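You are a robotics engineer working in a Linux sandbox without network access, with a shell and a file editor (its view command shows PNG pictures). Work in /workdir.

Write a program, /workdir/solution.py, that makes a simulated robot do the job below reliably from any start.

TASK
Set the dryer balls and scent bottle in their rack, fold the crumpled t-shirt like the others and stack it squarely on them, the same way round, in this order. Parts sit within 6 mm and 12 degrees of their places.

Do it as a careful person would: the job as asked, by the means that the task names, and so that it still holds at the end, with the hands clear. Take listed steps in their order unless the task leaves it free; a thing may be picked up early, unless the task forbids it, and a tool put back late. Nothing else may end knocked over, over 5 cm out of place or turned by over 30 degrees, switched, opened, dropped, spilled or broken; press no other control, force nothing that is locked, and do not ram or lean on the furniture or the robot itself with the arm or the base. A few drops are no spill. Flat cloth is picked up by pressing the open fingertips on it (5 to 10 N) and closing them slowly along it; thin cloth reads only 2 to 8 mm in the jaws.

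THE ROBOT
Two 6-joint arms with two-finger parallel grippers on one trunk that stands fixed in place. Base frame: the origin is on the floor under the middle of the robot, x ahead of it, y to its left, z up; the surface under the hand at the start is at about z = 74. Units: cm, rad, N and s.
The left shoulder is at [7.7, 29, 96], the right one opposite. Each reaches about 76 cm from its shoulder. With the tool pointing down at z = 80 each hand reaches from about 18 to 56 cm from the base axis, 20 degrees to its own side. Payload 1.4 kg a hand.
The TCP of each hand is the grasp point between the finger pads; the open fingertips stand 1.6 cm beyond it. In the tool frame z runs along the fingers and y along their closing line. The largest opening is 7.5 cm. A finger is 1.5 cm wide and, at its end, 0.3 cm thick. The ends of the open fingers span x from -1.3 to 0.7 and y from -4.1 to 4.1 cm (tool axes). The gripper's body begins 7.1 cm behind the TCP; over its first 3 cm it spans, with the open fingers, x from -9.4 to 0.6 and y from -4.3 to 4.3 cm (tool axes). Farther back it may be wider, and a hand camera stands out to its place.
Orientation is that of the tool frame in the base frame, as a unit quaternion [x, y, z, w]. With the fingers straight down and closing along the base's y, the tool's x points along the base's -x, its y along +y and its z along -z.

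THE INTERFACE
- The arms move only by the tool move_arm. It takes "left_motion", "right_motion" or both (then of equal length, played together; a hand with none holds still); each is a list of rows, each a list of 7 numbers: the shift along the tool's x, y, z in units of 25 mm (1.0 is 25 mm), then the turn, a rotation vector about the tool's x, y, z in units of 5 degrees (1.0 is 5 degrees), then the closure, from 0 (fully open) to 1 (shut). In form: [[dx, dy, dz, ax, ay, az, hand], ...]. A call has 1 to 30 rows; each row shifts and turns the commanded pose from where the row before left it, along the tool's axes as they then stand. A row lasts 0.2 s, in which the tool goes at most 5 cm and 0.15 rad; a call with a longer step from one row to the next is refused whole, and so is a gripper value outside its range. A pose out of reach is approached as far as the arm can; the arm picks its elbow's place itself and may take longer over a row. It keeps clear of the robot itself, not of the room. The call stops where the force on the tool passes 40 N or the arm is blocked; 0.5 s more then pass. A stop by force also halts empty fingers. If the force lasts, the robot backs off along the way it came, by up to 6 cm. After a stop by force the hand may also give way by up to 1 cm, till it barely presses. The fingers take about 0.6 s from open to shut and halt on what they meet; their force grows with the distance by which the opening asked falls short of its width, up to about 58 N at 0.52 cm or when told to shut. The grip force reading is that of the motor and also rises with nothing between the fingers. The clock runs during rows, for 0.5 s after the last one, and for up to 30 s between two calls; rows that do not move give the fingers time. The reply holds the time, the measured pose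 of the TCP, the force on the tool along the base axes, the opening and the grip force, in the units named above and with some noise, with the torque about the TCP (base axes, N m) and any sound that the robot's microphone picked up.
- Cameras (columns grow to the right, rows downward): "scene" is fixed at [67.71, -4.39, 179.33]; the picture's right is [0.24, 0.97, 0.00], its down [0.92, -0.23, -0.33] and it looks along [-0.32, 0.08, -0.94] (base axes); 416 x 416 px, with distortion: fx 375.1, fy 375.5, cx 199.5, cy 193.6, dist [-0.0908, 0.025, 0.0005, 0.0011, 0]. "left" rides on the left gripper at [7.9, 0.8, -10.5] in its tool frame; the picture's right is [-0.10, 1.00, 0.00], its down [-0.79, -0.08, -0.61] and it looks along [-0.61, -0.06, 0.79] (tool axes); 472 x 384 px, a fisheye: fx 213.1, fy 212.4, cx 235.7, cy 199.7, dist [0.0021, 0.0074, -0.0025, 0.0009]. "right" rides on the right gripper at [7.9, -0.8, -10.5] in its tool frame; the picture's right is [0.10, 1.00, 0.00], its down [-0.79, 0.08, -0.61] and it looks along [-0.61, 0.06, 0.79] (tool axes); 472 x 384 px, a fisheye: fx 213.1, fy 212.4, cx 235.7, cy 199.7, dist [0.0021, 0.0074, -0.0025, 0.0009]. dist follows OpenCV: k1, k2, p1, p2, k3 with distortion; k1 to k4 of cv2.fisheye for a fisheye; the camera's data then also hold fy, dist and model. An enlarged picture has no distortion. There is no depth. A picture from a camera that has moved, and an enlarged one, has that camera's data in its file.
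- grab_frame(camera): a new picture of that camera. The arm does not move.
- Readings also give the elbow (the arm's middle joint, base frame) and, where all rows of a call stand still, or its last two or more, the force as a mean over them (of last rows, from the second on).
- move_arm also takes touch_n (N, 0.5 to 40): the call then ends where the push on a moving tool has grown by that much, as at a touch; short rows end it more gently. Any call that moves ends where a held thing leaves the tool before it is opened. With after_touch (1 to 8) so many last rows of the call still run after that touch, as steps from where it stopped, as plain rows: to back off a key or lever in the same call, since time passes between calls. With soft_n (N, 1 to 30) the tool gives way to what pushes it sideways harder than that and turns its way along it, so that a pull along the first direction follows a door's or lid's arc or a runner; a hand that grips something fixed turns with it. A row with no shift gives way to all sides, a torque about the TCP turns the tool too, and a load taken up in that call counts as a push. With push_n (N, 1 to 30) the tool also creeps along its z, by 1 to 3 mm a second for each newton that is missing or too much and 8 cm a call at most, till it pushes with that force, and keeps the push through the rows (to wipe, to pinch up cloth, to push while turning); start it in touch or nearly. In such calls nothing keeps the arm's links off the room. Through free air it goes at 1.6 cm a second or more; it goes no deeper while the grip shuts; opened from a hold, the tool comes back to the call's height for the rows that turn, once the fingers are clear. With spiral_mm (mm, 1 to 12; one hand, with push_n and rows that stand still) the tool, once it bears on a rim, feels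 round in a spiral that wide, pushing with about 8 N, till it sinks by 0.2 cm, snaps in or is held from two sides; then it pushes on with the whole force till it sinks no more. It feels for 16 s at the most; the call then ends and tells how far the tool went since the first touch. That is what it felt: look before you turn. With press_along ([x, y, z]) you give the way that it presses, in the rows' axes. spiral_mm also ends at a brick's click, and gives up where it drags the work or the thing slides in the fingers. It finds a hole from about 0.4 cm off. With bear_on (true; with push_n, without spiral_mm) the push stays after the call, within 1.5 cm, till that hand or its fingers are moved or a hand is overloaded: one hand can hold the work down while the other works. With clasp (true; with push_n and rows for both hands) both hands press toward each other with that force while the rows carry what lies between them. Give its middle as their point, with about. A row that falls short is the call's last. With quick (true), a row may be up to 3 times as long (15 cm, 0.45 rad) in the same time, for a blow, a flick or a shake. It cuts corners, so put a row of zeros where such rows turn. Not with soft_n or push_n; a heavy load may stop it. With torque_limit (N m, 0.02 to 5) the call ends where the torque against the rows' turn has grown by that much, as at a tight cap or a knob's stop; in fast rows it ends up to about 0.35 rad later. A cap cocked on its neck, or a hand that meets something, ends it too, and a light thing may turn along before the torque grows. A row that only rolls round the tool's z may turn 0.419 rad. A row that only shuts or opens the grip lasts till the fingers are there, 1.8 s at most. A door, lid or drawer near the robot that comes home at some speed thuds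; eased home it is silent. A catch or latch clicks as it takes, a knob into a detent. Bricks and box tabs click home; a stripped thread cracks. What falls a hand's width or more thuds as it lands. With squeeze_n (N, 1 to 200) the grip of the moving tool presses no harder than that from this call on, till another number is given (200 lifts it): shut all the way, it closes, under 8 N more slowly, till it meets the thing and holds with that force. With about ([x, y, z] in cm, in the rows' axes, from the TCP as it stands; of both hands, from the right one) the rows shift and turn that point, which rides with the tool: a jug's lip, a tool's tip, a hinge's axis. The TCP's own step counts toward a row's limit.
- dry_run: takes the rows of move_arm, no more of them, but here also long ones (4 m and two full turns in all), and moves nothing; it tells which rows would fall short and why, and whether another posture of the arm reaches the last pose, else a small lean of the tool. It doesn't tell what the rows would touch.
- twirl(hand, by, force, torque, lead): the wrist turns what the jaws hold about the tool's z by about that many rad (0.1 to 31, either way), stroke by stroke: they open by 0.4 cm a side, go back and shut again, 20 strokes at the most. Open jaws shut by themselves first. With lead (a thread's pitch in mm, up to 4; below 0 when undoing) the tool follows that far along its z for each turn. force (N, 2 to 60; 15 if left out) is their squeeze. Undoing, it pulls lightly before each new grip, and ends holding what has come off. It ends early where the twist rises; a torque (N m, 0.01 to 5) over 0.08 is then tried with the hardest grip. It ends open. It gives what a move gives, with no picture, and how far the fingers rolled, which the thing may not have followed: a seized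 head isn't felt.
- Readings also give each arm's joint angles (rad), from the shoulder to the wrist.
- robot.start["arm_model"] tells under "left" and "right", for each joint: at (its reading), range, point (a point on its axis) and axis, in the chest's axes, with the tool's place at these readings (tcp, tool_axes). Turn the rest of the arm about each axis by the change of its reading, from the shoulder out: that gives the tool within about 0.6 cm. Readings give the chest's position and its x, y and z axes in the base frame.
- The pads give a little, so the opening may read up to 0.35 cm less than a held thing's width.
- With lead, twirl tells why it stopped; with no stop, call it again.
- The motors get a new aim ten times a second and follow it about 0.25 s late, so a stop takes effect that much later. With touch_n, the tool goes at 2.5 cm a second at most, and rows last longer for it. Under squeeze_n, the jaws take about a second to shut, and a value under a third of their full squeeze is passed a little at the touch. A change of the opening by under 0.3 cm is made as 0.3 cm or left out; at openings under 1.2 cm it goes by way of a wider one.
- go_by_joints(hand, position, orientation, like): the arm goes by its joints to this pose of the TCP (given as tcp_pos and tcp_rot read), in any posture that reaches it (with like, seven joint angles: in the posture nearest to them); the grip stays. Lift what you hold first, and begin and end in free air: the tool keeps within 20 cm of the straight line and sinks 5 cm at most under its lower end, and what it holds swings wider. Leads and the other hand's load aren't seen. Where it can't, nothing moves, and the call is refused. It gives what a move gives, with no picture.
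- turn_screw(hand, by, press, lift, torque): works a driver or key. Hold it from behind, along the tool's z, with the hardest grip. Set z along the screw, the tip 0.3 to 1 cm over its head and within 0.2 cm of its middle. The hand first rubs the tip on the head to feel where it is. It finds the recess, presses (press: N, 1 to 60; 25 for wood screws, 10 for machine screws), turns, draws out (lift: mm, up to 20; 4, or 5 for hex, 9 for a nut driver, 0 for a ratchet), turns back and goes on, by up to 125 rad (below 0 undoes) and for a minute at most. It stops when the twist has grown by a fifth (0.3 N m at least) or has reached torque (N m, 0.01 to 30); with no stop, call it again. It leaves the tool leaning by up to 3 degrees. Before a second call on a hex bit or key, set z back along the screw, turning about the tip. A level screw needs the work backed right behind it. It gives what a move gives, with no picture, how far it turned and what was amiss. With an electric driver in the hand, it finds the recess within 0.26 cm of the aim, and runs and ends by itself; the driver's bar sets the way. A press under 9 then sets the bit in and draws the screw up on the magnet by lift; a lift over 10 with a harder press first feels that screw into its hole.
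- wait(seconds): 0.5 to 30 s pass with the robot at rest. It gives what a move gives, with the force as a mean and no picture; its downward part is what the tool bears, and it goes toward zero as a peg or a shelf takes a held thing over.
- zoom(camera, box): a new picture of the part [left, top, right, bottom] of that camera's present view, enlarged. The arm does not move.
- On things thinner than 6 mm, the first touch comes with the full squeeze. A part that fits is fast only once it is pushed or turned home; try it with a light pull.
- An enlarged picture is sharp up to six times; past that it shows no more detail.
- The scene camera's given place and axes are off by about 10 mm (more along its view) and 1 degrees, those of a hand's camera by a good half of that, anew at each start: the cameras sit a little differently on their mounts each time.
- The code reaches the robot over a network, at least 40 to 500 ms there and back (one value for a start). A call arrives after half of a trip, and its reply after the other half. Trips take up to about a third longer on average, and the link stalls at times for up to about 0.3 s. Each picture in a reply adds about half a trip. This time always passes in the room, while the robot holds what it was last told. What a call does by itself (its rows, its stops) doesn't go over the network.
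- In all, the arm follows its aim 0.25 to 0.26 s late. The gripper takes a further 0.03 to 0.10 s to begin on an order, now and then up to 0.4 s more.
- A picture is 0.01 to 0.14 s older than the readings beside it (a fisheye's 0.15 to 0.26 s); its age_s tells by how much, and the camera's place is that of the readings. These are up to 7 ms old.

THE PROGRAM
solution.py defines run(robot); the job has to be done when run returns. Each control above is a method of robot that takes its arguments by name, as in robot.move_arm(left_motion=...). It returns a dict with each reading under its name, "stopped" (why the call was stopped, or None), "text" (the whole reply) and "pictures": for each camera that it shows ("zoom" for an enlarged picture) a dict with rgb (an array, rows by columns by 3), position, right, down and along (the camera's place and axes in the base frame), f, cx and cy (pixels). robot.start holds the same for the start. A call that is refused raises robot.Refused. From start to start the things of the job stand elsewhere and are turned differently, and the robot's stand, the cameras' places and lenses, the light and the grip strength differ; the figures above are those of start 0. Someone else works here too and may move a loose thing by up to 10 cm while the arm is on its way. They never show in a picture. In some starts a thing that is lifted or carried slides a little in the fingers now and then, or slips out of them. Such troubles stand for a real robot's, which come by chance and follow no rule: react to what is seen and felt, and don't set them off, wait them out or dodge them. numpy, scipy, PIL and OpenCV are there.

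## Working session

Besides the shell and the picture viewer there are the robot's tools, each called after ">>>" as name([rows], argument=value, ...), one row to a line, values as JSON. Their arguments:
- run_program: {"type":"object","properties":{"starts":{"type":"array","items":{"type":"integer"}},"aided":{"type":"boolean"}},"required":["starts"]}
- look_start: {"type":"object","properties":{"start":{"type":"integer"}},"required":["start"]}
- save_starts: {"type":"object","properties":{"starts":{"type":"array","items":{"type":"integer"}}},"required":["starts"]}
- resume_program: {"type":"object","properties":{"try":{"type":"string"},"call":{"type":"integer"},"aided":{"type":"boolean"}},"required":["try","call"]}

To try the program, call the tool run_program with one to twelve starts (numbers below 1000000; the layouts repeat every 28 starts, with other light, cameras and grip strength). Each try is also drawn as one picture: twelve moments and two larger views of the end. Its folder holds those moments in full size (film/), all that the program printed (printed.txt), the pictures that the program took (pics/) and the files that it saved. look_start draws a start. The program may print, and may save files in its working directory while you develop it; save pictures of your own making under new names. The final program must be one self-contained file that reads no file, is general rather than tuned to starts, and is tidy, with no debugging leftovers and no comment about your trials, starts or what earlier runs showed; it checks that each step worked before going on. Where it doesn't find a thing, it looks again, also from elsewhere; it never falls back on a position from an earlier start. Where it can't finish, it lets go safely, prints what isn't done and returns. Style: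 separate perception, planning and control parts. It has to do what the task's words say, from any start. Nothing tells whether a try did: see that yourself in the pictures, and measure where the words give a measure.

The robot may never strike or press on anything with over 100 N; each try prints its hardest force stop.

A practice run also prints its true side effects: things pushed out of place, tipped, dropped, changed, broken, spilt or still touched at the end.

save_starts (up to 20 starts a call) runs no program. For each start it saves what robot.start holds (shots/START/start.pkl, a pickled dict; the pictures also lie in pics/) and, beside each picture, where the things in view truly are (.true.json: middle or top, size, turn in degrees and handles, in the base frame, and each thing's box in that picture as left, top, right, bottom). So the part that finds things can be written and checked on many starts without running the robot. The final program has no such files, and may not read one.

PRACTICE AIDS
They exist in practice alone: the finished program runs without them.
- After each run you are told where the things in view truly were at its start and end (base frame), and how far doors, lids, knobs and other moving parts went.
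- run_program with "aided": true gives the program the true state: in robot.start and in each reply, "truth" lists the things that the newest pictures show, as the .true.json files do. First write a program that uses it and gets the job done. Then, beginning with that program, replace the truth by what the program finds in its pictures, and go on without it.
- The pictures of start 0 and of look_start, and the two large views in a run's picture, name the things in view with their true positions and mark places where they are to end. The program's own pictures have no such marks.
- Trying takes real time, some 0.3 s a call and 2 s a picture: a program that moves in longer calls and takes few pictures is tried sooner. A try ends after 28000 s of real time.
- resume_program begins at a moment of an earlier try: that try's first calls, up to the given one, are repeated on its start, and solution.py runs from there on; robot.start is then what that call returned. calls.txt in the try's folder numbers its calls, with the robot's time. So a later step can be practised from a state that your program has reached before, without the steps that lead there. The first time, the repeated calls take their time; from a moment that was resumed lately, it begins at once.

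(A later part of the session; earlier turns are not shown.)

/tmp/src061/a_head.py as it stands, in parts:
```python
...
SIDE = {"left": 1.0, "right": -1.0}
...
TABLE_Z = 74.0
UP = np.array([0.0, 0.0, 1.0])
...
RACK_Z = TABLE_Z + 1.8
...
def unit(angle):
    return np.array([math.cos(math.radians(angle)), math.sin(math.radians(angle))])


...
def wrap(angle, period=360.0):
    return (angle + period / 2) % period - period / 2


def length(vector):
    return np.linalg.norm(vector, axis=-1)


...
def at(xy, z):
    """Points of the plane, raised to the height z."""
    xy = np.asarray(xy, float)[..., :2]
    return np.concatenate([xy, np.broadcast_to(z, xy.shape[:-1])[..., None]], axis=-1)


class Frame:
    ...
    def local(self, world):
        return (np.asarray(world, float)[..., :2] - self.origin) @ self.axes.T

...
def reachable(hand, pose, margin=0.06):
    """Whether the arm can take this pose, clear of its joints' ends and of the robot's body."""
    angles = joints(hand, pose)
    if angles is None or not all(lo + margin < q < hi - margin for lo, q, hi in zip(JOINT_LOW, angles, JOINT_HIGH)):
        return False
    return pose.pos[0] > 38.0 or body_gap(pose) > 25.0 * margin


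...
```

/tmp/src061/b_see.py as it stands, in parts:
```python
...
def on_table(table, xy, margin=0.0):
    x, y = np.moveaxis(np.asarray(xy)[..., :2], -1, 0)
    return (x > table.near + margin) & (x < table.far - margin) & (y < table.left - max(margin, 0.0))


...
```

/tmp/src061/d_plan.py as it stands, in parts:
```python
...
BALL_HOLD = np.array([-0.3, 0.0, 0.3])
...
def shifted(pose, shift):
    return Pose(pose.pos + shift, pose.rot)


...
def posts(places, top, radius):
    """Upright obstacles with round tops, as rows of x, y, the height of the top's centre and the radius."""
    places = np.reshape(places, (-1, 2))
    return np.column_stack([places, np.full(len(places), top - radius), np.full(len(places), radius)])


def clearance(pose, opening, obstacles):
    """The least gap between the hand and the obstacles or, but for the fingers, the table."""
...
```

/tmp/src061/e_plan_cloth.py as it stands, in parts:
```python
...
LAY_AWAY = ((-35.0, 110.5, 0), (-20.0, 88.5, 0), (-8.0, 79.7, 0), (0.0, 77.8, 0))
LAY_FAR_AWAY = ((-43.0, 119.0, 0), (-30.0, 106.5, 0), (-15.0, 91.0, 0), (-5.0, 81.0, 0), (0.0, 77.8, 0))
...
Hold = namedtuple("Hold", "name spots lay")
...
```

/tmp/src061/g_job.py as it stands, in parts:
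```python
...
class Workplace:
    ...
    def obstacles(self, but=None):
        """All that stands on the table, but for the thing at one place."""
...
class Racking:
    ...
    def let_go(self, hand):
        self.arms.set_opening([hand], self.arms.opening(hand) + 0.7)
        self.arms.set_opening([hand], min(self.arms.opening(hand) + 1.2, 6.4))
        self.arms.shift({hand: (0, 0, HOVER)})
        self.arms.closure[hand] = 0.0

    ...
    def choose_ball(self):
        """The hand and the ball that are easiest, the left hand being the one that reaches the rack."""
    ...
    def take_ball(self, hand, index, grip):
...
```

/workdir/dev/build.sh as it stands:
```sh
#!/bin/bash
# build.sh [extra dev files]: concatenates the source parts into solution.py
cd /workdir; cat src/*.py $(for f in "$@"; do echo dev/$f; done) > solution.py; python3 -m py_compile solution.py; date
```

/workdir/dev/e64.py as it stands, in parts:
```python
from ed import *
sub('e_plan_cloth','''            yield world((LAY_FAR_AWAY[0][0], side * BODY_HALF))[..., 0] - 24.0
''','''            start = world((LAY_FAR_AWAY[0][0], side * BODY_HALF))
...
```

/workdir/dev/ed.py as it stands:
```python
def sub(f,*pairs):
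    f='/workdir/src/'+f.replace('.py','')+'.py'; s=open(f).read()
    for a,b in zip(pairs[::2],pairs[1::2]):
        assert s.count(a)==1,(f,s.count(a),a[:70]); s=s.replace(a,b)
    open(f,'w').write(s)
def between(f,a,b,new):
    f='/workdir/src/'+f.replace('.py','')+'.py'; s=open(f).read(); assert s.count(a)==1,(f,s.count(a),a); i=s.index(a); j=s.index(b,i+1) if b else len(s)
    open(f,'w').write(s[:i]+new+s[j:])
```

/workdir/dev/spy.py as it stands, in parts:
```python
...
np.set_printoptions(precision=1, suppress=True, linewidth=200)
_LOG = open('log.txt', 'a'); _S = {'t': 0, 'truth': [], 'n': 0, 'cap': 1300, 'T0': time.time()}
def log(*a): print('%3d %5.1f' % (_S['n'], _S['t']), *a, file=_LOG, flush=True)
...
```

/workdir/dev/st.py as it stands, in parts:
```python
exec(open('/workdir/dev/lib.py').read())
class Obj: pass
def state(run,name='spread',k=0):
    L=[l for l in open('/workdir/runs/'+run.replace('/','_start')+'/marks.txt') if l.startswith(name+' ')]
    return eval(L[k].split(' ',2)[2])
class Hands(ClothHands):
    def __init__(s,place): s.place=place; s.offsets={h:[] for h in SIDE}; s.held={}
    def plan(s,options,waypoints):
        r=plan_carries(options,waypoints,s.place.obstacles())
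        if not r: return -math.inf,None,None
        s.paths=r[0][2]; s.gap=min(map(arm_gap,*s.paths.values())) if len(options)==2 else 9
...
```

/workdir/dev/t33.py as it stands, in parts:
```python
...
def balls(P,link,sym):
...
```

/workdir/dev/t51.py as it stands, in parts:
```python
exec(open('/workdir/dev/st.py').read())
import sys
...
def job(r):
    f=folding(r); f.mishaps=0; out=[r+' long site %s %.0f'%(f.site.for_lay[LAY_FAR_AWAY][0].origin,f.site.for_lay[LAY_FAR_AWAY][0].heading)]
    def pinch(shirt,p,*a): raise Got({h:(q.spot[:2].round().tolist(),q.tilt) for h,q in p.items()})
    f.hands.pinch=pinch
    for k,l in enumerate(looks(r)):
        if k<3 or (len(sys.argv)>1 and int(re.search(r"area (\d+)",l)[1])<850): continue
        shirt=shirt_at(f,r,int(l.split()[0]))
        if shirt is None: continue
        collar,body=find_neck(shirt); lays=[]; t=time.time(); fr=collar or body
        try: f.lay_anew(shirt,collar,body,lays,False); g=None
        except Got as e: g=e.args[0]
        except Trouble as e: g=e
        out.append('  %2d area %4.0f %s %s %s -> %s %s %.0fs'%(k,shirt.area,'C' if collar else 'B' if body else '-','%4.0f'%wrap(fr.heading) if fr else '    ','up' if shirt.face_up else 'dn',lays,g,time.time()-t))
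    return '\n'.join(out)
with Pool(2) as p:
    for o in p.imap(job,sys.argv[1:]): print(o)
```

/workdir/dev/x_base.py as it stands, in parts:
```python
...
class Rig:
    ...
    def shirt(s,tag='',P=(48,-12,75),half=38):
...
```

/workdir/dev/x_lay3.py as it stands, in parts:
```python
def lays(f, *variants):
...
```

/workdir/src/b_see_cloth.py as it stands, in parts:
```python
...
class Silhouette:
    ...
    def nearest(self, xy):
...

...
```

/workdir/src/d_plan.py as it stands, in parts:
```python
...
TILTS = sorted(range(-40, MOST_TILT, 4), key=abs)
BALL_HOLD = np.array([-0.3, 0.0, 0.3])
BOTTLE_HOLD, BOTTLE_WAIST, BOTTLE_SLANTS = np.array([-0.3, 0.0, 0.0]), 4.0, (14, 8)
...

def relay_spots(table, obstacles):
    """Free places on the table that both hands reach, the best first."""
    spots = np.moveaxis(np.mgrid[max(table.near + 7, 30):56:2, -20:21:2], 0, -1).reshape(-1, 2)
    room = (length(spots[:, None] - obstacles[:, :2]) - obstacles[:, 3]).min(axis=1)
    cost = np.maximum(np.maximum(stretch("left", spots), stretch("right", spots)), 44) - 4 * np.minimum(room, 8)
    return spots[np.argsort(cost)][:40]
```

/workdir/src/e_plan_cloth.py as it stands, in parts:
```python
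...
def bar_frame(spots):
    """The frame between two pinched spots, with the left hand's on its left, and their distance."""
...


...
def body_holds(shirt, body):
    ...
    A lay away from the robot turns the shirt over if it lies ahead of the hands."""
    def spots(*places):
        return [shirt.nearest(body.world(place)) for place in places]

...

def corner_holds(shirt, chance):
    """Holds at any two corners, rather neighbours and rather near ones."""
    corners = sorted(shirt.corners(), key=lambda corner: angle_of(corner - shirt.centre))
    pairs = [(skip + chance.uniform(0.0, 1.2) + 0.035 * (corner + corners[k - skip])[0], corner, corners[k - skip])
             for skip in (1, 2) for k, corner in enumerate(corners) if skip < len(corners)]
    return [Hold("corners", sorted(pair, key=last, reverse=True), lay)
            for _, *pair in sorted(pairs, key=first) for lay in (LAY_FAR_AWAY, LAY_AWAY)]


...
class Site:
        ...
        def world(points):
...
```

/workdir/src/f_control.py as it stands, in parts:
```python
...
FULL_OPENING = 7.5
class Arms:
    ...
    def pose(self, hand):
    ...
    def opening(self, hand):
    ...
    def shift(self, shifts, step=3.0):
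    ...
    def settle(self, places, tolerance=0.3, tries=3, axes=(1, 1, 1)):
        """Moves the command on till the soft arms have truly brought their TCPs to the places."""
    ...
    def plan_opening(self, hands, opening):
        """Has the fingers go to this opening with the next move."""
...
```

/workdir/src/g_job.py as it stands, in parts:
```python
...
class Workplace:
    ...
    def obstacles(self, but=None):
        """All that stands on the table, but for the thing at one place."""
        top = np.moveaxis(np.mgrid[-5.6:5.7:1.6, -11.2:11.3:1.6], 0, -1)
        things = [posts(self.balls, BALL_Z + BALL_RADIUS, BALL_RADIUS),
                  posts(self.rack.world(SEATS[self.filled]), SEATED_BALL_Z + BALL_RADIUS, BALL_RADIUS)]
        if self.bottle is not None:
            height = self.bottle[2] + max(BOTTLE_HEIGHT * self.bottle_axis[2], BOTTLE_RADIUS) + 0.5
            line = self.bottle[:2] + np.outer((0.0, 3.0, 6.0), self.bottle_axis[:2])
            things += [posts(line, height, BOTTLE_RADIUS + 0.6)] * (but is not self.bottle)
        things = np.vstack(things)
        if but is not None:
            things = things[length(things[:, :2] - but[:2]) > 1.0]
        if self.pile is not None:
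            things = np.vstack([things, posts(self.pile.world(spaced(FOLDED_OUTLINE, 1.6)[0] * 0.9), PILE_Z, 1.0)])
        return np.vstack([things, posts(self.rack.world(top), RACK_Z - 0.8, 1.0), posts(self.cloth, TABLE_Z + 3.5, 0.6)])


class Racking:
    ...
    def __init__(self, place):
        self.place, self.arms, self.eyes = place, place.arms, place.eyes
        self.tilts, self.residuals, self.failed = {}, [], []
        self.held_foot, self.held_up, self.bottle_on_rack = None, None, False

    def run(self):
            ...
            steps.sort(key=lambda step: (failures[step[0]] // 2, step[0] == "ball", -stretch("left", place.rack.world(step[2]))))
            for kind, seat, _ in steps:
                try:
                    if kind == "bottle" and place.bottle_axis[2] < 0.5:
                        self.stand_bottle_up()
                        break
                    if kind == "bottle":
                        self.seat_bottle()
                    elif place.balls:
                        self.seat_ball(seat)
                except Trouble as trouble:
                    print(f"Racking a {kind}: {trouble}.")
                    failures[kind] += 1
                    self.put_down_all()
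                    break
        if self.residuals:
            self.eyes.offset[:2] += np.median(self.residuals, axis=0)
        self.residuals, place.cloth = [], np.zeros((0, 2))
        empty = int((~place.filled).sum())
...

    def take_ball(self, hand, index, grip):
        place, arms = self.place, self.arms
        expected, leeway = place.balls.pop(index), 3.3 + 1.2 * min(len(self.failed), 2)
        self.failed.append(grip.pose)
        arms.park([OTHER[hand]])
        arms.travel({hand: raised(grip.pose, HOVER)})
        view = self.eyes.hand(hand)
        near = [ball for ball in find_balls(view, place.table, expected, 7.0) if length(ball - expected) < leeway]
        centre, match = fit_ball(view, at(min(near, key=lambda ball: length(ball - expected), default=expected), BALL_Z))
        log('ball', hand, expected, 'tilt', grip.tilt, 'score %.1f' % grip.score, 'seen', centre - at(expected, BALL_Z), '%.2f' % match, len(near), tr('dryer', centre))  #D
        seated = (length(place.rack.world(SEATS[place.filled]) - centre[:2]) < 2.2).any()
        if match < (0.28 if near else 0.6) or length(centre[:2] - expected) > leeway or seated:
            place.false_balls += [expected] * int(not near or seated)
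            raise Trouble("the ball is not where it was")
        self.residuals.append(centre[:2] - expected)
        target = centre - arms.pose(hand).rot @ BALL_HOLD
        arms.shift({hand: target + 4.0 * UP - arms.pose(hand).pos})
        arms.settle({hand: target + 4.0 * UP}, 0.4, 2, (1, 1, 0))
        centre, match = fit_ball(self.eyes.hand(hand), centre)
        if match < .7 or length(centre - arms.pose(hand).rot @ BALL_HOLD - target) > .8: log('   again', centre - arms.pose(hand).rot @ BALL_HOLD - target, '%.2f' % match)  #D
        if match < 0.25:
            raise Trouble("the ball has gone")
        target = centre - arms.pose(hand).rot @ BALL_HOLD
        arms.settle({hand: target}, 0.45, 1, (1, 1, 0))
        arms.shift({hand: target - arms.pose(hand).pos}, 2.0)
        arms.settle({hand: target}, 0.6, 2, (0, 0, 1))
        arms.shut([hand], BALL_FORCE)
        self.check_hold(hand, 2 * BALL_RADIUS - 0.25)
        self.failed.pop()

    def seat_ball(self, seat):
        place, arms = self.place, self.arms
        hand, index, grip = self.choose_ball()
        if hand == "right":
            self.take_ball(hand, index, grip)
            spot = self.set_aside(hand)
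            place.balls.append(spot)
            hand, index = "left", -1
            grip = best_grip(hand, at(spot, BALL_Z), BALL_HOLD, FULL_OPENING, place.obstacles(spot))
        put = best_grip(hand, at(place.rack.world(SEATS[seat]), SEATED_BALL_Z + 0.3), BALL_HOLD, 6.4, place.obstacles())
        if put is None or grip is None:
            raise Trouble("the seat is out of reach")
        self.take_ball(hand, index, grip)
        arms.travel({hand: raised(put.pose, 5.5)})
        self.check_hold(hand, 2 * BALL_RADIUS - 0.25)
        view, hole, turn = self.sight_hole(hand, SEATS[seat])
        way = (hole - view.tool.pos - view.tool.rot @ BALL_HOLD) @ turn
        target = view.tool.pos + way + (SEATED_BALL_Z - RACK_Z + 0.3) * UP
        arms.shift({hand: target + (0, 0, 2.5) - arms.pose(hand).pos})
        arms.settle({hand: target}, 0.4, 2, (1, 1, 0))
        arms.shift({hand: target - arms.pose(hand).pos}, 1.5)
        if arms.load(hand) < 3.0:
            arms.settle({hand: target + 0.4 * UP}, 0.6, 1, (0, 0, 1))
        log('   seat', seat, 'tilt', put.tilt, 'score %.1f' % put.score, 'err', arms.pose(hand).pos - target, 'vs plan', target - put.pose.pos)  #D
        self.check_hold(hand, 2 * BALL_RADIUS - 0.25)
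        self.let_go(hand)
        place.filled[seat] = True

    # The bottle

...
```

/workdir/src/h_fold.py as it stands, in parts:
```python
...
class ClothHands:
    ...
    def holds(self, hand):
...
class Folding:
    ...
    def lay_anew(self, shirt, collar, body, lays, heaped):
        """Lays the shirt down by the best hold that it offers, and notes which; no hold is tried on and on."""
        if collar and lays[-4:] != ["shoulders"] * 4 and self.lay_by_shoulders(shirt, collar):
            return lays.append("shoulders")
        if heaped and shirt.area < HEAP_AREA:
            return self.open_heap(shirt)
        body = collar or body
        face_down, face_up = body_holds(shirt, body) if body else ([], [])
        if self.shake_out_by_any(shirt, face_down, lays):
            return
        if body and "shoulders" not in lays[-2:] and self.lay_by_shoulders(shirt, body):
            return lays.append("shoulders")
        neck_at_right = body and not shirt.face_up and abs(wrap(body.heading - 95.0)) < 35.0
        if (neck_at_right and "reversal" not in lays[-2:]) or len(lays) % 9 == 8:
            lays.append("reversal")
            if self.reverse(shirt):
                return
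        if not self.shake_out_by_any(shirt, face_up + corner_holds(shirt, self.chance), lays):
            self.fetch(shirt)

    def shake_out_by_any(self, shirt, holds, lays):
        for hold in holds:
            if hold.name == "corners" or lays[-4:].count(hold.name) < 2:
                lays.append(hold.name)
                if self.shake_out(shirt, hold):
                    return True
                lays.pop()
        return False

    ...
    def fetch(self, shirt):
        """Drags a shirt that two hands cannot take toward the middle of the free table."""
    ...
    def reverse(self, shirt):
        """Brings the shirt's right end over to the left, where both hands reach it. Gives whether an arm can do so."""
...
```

View /workdir/view/a.png

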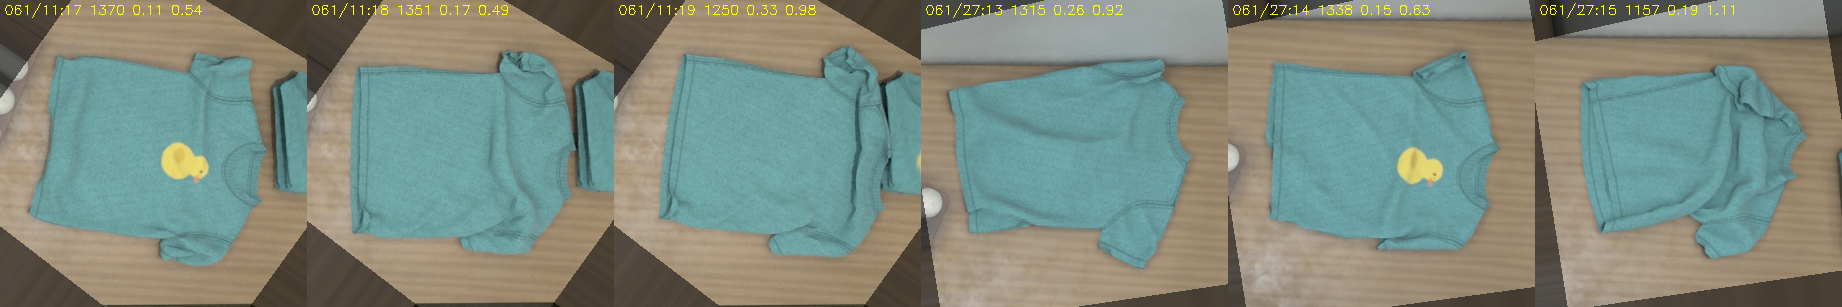

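```bash
cd /workdir/dev; cat > /tmp/e3.py <<'E'
import sys; sys.path.insert(0,'/workdir/dev')
from ed import *
between('e_plan_cloth','    def spots(*places):','def corner_holds(','''    def holds(name, lay, pairs):
        return [Hold(name, [shirt.nearest(body.world((ahead, across * side))) for ahead, across in pair], lay)
                for pair in pairs for side in (1, -1)]

    def ends_face_up(hold):
        bar, _ = bar_frame(dict(zip(SIDE, hold.spots)))
        return shirt.face_up != (bar.local(shirt.centre)[0] > 0)

    hems = holds("hem", LAY_FAR_AWAY, [((45, left), (45, -18)) for left in (18, 10, 6)])
    hips = holds("hips", LAY_FAR_AWAY, [((left, 18), (right, -18)) for left, right in ((45, 34), (34, 45), (36, 36), (28, 38))])
    yokes = holds("yoke", LAY_FAR_AWAY, [((2, 18), (2, -18))])
    sides = holds("side", LAY_AWAY, [((14, 26), (ahead, 18))[::order] for order in (1, -1) for ahead in (45, 35)])
    return list(itertools.filterfalse(ends_face_up, hems + sides + hips)), list(filter(ends_face_up, sides + yokes))


''')
between('h_fold','        neck_at_right = body and','    def shake_out_by_any(','''        if self.shake_out_by_any(shirt, face_up, lays):
            return
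        neck_at_right = body and abs(wrap(body.heading - 95.0)) < 35.0
        if (neck_at_right and "reversal" not in lays[-2:]) or len(lays) % 9 == 8:
            lays.append("reversal")
            if self.reverse(shirt):
                return
        if not self.shake_out_by_any(shirt, corner_holds(shirt, self.chance), lays):
            self.fetch(shirt)

''')
sub('d_plan','''def relay_spots(table, obstacles):''','''def way_out(hand, pose, table, obstacles):
    """The way along the table that draws a gripped ball farthest clear of the obstacles."""
    def room(way):
        gaps = [(length(pose.pos[:2] + share * way[:2] - obstacles[:, :2]) - obstacles[:, 3]).min() for share in (0.4, 1.0)]
        return sum(gaps) + 2.0 * min(clearance(shifted(pose, share * way), 5.0, obstacles) for share in (0.4, 1.0))

    ways = [at(8.0 * unit(angle), 0.4) for angle in range(0, 360, 15)]
    return max((way for way in ways if reachable(hand, shifted(pose, way)) and on_table(table, pose.pos + way, 6.0)),
               key=room, default=np.zeros(3))


def relay_spots(table, obstacles):''')
sub('g_job','''        return np.vstack([things, posts(self.rack.world(top), RACK_Z - 0.8, 1.0), posts(self.cloth, TABLE_Z + 3.5, 0.6)])
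''','''        return np.vstack([things, posts(self.rack.world(top), RACK_Z - 0.8, 1.0), self.heap()])

    def heap(self):
        """The crumpled shirt as obstacles."""
        return posts(self.cloth, TABLE_Z + 3.5, 0.6)
''',
'self.tilts, self.residuals, self.failed = {}, [], []','self.tilts, self.residuals, self.failed, self.drawn = {}, [], [], 0',
'''                    elif place.balls:
                        self.seat_ball(seat)
''','''                    elif place.balls and not self.seat_ball(seat):
                        break
''',
'''    def take_ball(self, hand, index, grip):
''','''    def take_ball(self, hand, index, grip, hold=BALL_HOLD, opening=FULL_OPENING):
''',
'''        target = centre - arms.pose(hand).rot @ BALL_HOLD
        arms.shift({hand: target + 4.0 * UP - arms.pose(hand).pos})
''','''        target = centre - arms.pose(hand).rot @ hold
        arms.plan_opening([hand], opening)
        arms.shift({hand: target + 4.0 * UP - arms.pose(hand).pos})
''',
'''        target = centre - arms.pose(hand).rot @ BALL_HOLD
        arms.settle({hand: target}, 0.45, 1, (1, 1, 0))
''','''        target = centre - arms.pose(hand).rot @ hold
        arms.settle({hand: target}, 0.45, 1, (1, 1, 0))
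''',
'''    def seat_ball(self, seat):
        place, arms = self.place, self.arms
        hand, index, grip = self.choose_ball()
''','''    def draw_out(self, hand, index, grip):
        """Slides a ball away from the shirt. Were it lifted there, cloth caught with it would come along."""
        place, self.drawn = self.place, self.drawn + 1
        way = way_out(hand, grip.pose, place.table, place.obstacles(place.balls[index]))
        self.take_ball(hand, index, grip, SHALLOW_BALL_HOLD, 6.8)
        log('   draw out', way, self.arms.opening(hand))  #D
        self.arms.shift({hand: way}, 1.5)
        self.arms.shift({hand: -0.6 * UP}, 1.0)
        self.let_go(hand)

    def seat_ball(self, seat):
        """Gives whether a ball went into the seat; if not, one was moved to make it easier."""
        place, arms = self.place, self.arms
        hand, index, grip = self.choose_ball()
        log('   heap room %.1f' % clearance(grip.pose, FULL_OPENING, place.heap()))  #D
        if self.drawn < 3 and clearance(grip.pose, FULL_OPENING, place.heap()) < 0.9:
            self.draw_out(hand, index, grip)
            return False
''',
'''        place.filled[seat] = True
''','''        place.filled[seat] = True
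        return True
''')
sub('d_plan','BALL_HOLD = np.array([-0.3, 0.0, 0.3])','BALL_HOLD, SHALLOW_BALL_HOLD = np.array([-0.3, 0.0, 0.3]), np.array([-0.3, 0.0, 0.8])')
E
python /tmp/e3.py; cd ..; python dev/mock.py 2>&1 | tail -22 | cut -c1-170;  sed -i 's/if k<3 or/if k not in map(int,K[r].split(",")) or/; s/^def job/K=dict(a.split(":") for a in sys.argv[1:])\ndef job/; s/p.imap(job,sys.argv\[1:\])/p.imap(job,K)/' dev/t51.py; python dev/t51.py 061/11:11,15,17,18,19 061/27:5,13,14,15,18 061/13:10,16,24 061/15:10,14 | cut -c1-170
```

```text
 94   0.0   pinch {'right': (array([ 46.2, -13.3]), -38, 0, 0.9)}
 99   0.0    press {'right': 'r43 0.0/0 0.8/0 1.2/0'}
100   0.0    shut [0.2]
102   0.0    carried {'right': (array([0., 0., 0.]), 0.2)}
106   0.0 over [ 2. -2.] 1.0 
106   0.0   pinch {'right': (array([ 49.5, -47.1]), 405, 0, 0.9)}
116   0.0    press {'right': 'r47 0.0/0 0.0/0s 0.0/0s 0.0/0s 0.0/0s 0.0/0s 0.4/0s 1.2/0'}
117   0.0    shut [0.2]
118   0.0    carried {'right': (array([0., 0., 0.]), 0.2)}
121   0.0 over [0. 3.] 1.0 
121   0.0   pinch {'right': (array([ 56.3, -59.2]), 360, 31, 0.6)}
131   0.0    press {'right': 'r58 0.0/0 0.0/0s 0.0/0s 0.0/0s 0.0/0s 0.1/0s 1.2/0 1.7/0'}
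132   0.0    shut [0.2]
133   0.0    carried {'right': (array([0., 0., 0.]), 0.2)}
136   0.0 over [0. 3.] 1.0 
136   0.0   pinch {'right': (array([ 47.2, -42.5]), 399, 0, 0.9)}
146   0.0    press {'right': 'r43 0.0/0 0.0/0s 0.0/0s 0.0/0s 0.0/0s 0.0/0s 0.0/0s 0.3/0s'}
147   0.0    shut [0.2]
148   0.0    carried {'right': (array([0., 0., 0.]), 0.2)}
Folding the shirt anew: it did not lie square on the pile.
150   0.0 PRINT Folding the shirt anew: it did not lie square on the pile.
['the shirt is not folded and stacked'] 12.663653135299683
061/11 long site [70. -9.] 5
  11 area 1186 C    4 up -> ['side'] {'left': ([60.0, 0.0], 38), 'right': ([37.0, 3.0], 38)} 2s
  15 area 1142 B  179 up -> ['hem'] {'left': ([40.0, 1.0], 0), 'right': ([42.0, -26.0], 0)} 4s
  17 area 1370 C   83 up -> ['side'] {'left': ([39.0, 9.0], 0), 'right': ([30.0, -20.0], 0)} 14s
  18 area 1351 C   87 dn -> ['side'] {'left': ([36.0, 6.0], 0), 'right': ([32.0, -21.0], 0)} 8s
  19 area 1250 B   83 dn -> ['side'] {'left': ([39.0, 4.0], 0), 'right': ([32.0, -18.0], 0)} 4s
061/27 long site [70. -9.] 5
   5 area 1215 B   94 dn -> ['side'] {'left': ([43.0, 1.0], 0), 'right': ([34.0, -26.0], 0)} 3s
  13 area 1315 C   89 dn -> ['side'] {'left': ([48.0, 7.0], 0), 'right': ([40.0, -20.0], 0)} 3s
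  14 area 1338 C   82 up -> ['hem'] {'left': ([66.0, 5.0], 41), 'right': ([38.0, 5.0], 38)} 1s
  15 area 1157 C   73 dn -> ['side'] {'left': ([49.0, 1.0], 12), 'right': ([35.0, -22.0], 0)} 3s
  18 area 1202 C    6 up -> ['corners'] {'left': ([37.0, 1.0], 0), 'right': ([33.0, -23.0], 0)} 5s
061/13 long site [ 70. -12.] 10
  10 area 1094 B -171 up -> ['hem'] {'left': ([40.0, -8.0], 0), 'right': ([46.0, -35.0], 0)} 4s
  16 area 1135 B    9 up -> ['corners'] {'left': ([38.0, -3.0], 0), 'right': ([41.0, -30.0], 0)} 4s
  24 area 1206 B -171 up -> ['hem'] {'left': ([39.0, -3.0], 0), 'right': ([42.0, -28.0], 0)} 3s
061/15 long site [ 71.5 -10.5] 10
  10 area 1174 B -175 up -> ['hem'] {'left': ([40.0, 0.0], 0), 'right': ([42.0, -27.0], 0)} 4s
  14 area 1438 C    4 up -> ['corners'] {'left': ([33.0, -9.0], 24), 'right': ([33.0, -19.0], -12)} 5s
```

```bash
cd /workdir/dev; cat > /tmp/e4.py <<'E'
import sys; sys.path.insert(0,'/workdir/dev')
from ed import *
sub('e_plan_cloth','''    return list(itertools.filterfalse(ends_face_up, hems + sides + hips)), list''','''    hems += holds("hem", LAY_AWAY, [((45, left), (45, -18)) for left in (18, 8)])
    return list(itertools.filterfalse(ends_face_up, hems + sides + hips + yokes)), list''')
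E
python /tmp/e4.py; cat > x_again.py <<'E'


_fault, _first = stack_fault, {}
def stack_fault(bare, stacked, pile, size, duck):
    shift, fault = _fault(bare, stacked, pile, size, duck)
    if _first.setdefault('bare', bare) is bare:
        log('REAL fault %.1f' % fault)
        return shift, 5.0
    return shift, fault
E
sed -i "s/'cap': 1300/'cap': 1500/" spy.py; cd ..; python dev/t51.py 061/11:17 061/15:14 | cut -c1-170; python dev/mock.py 2>&1 | tail -2; dev/build.sh spy.py x_again.py
```

```text
061/11 long site [70. -9.] 5
  17 area 1370 C   83 up -> ['side'] {'left': ([39.0, 9.0], 0), 'right': ([30.0, -20.0], 0)} 16s
061/15 long site [ 71.5 -10.5] 10
  14 area 1438 C    4 up -> ['yoke'] {'left': ([38.0, -0.0], 0), 'right': ([39.0, -29.0], 0)} 5s
150   0.0 PRINT Folding the shirt anew: it did not lie square on the pile.
['the shirt is not folded and stacked'] 17.74381184577942
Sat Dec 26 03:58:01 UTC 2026
```

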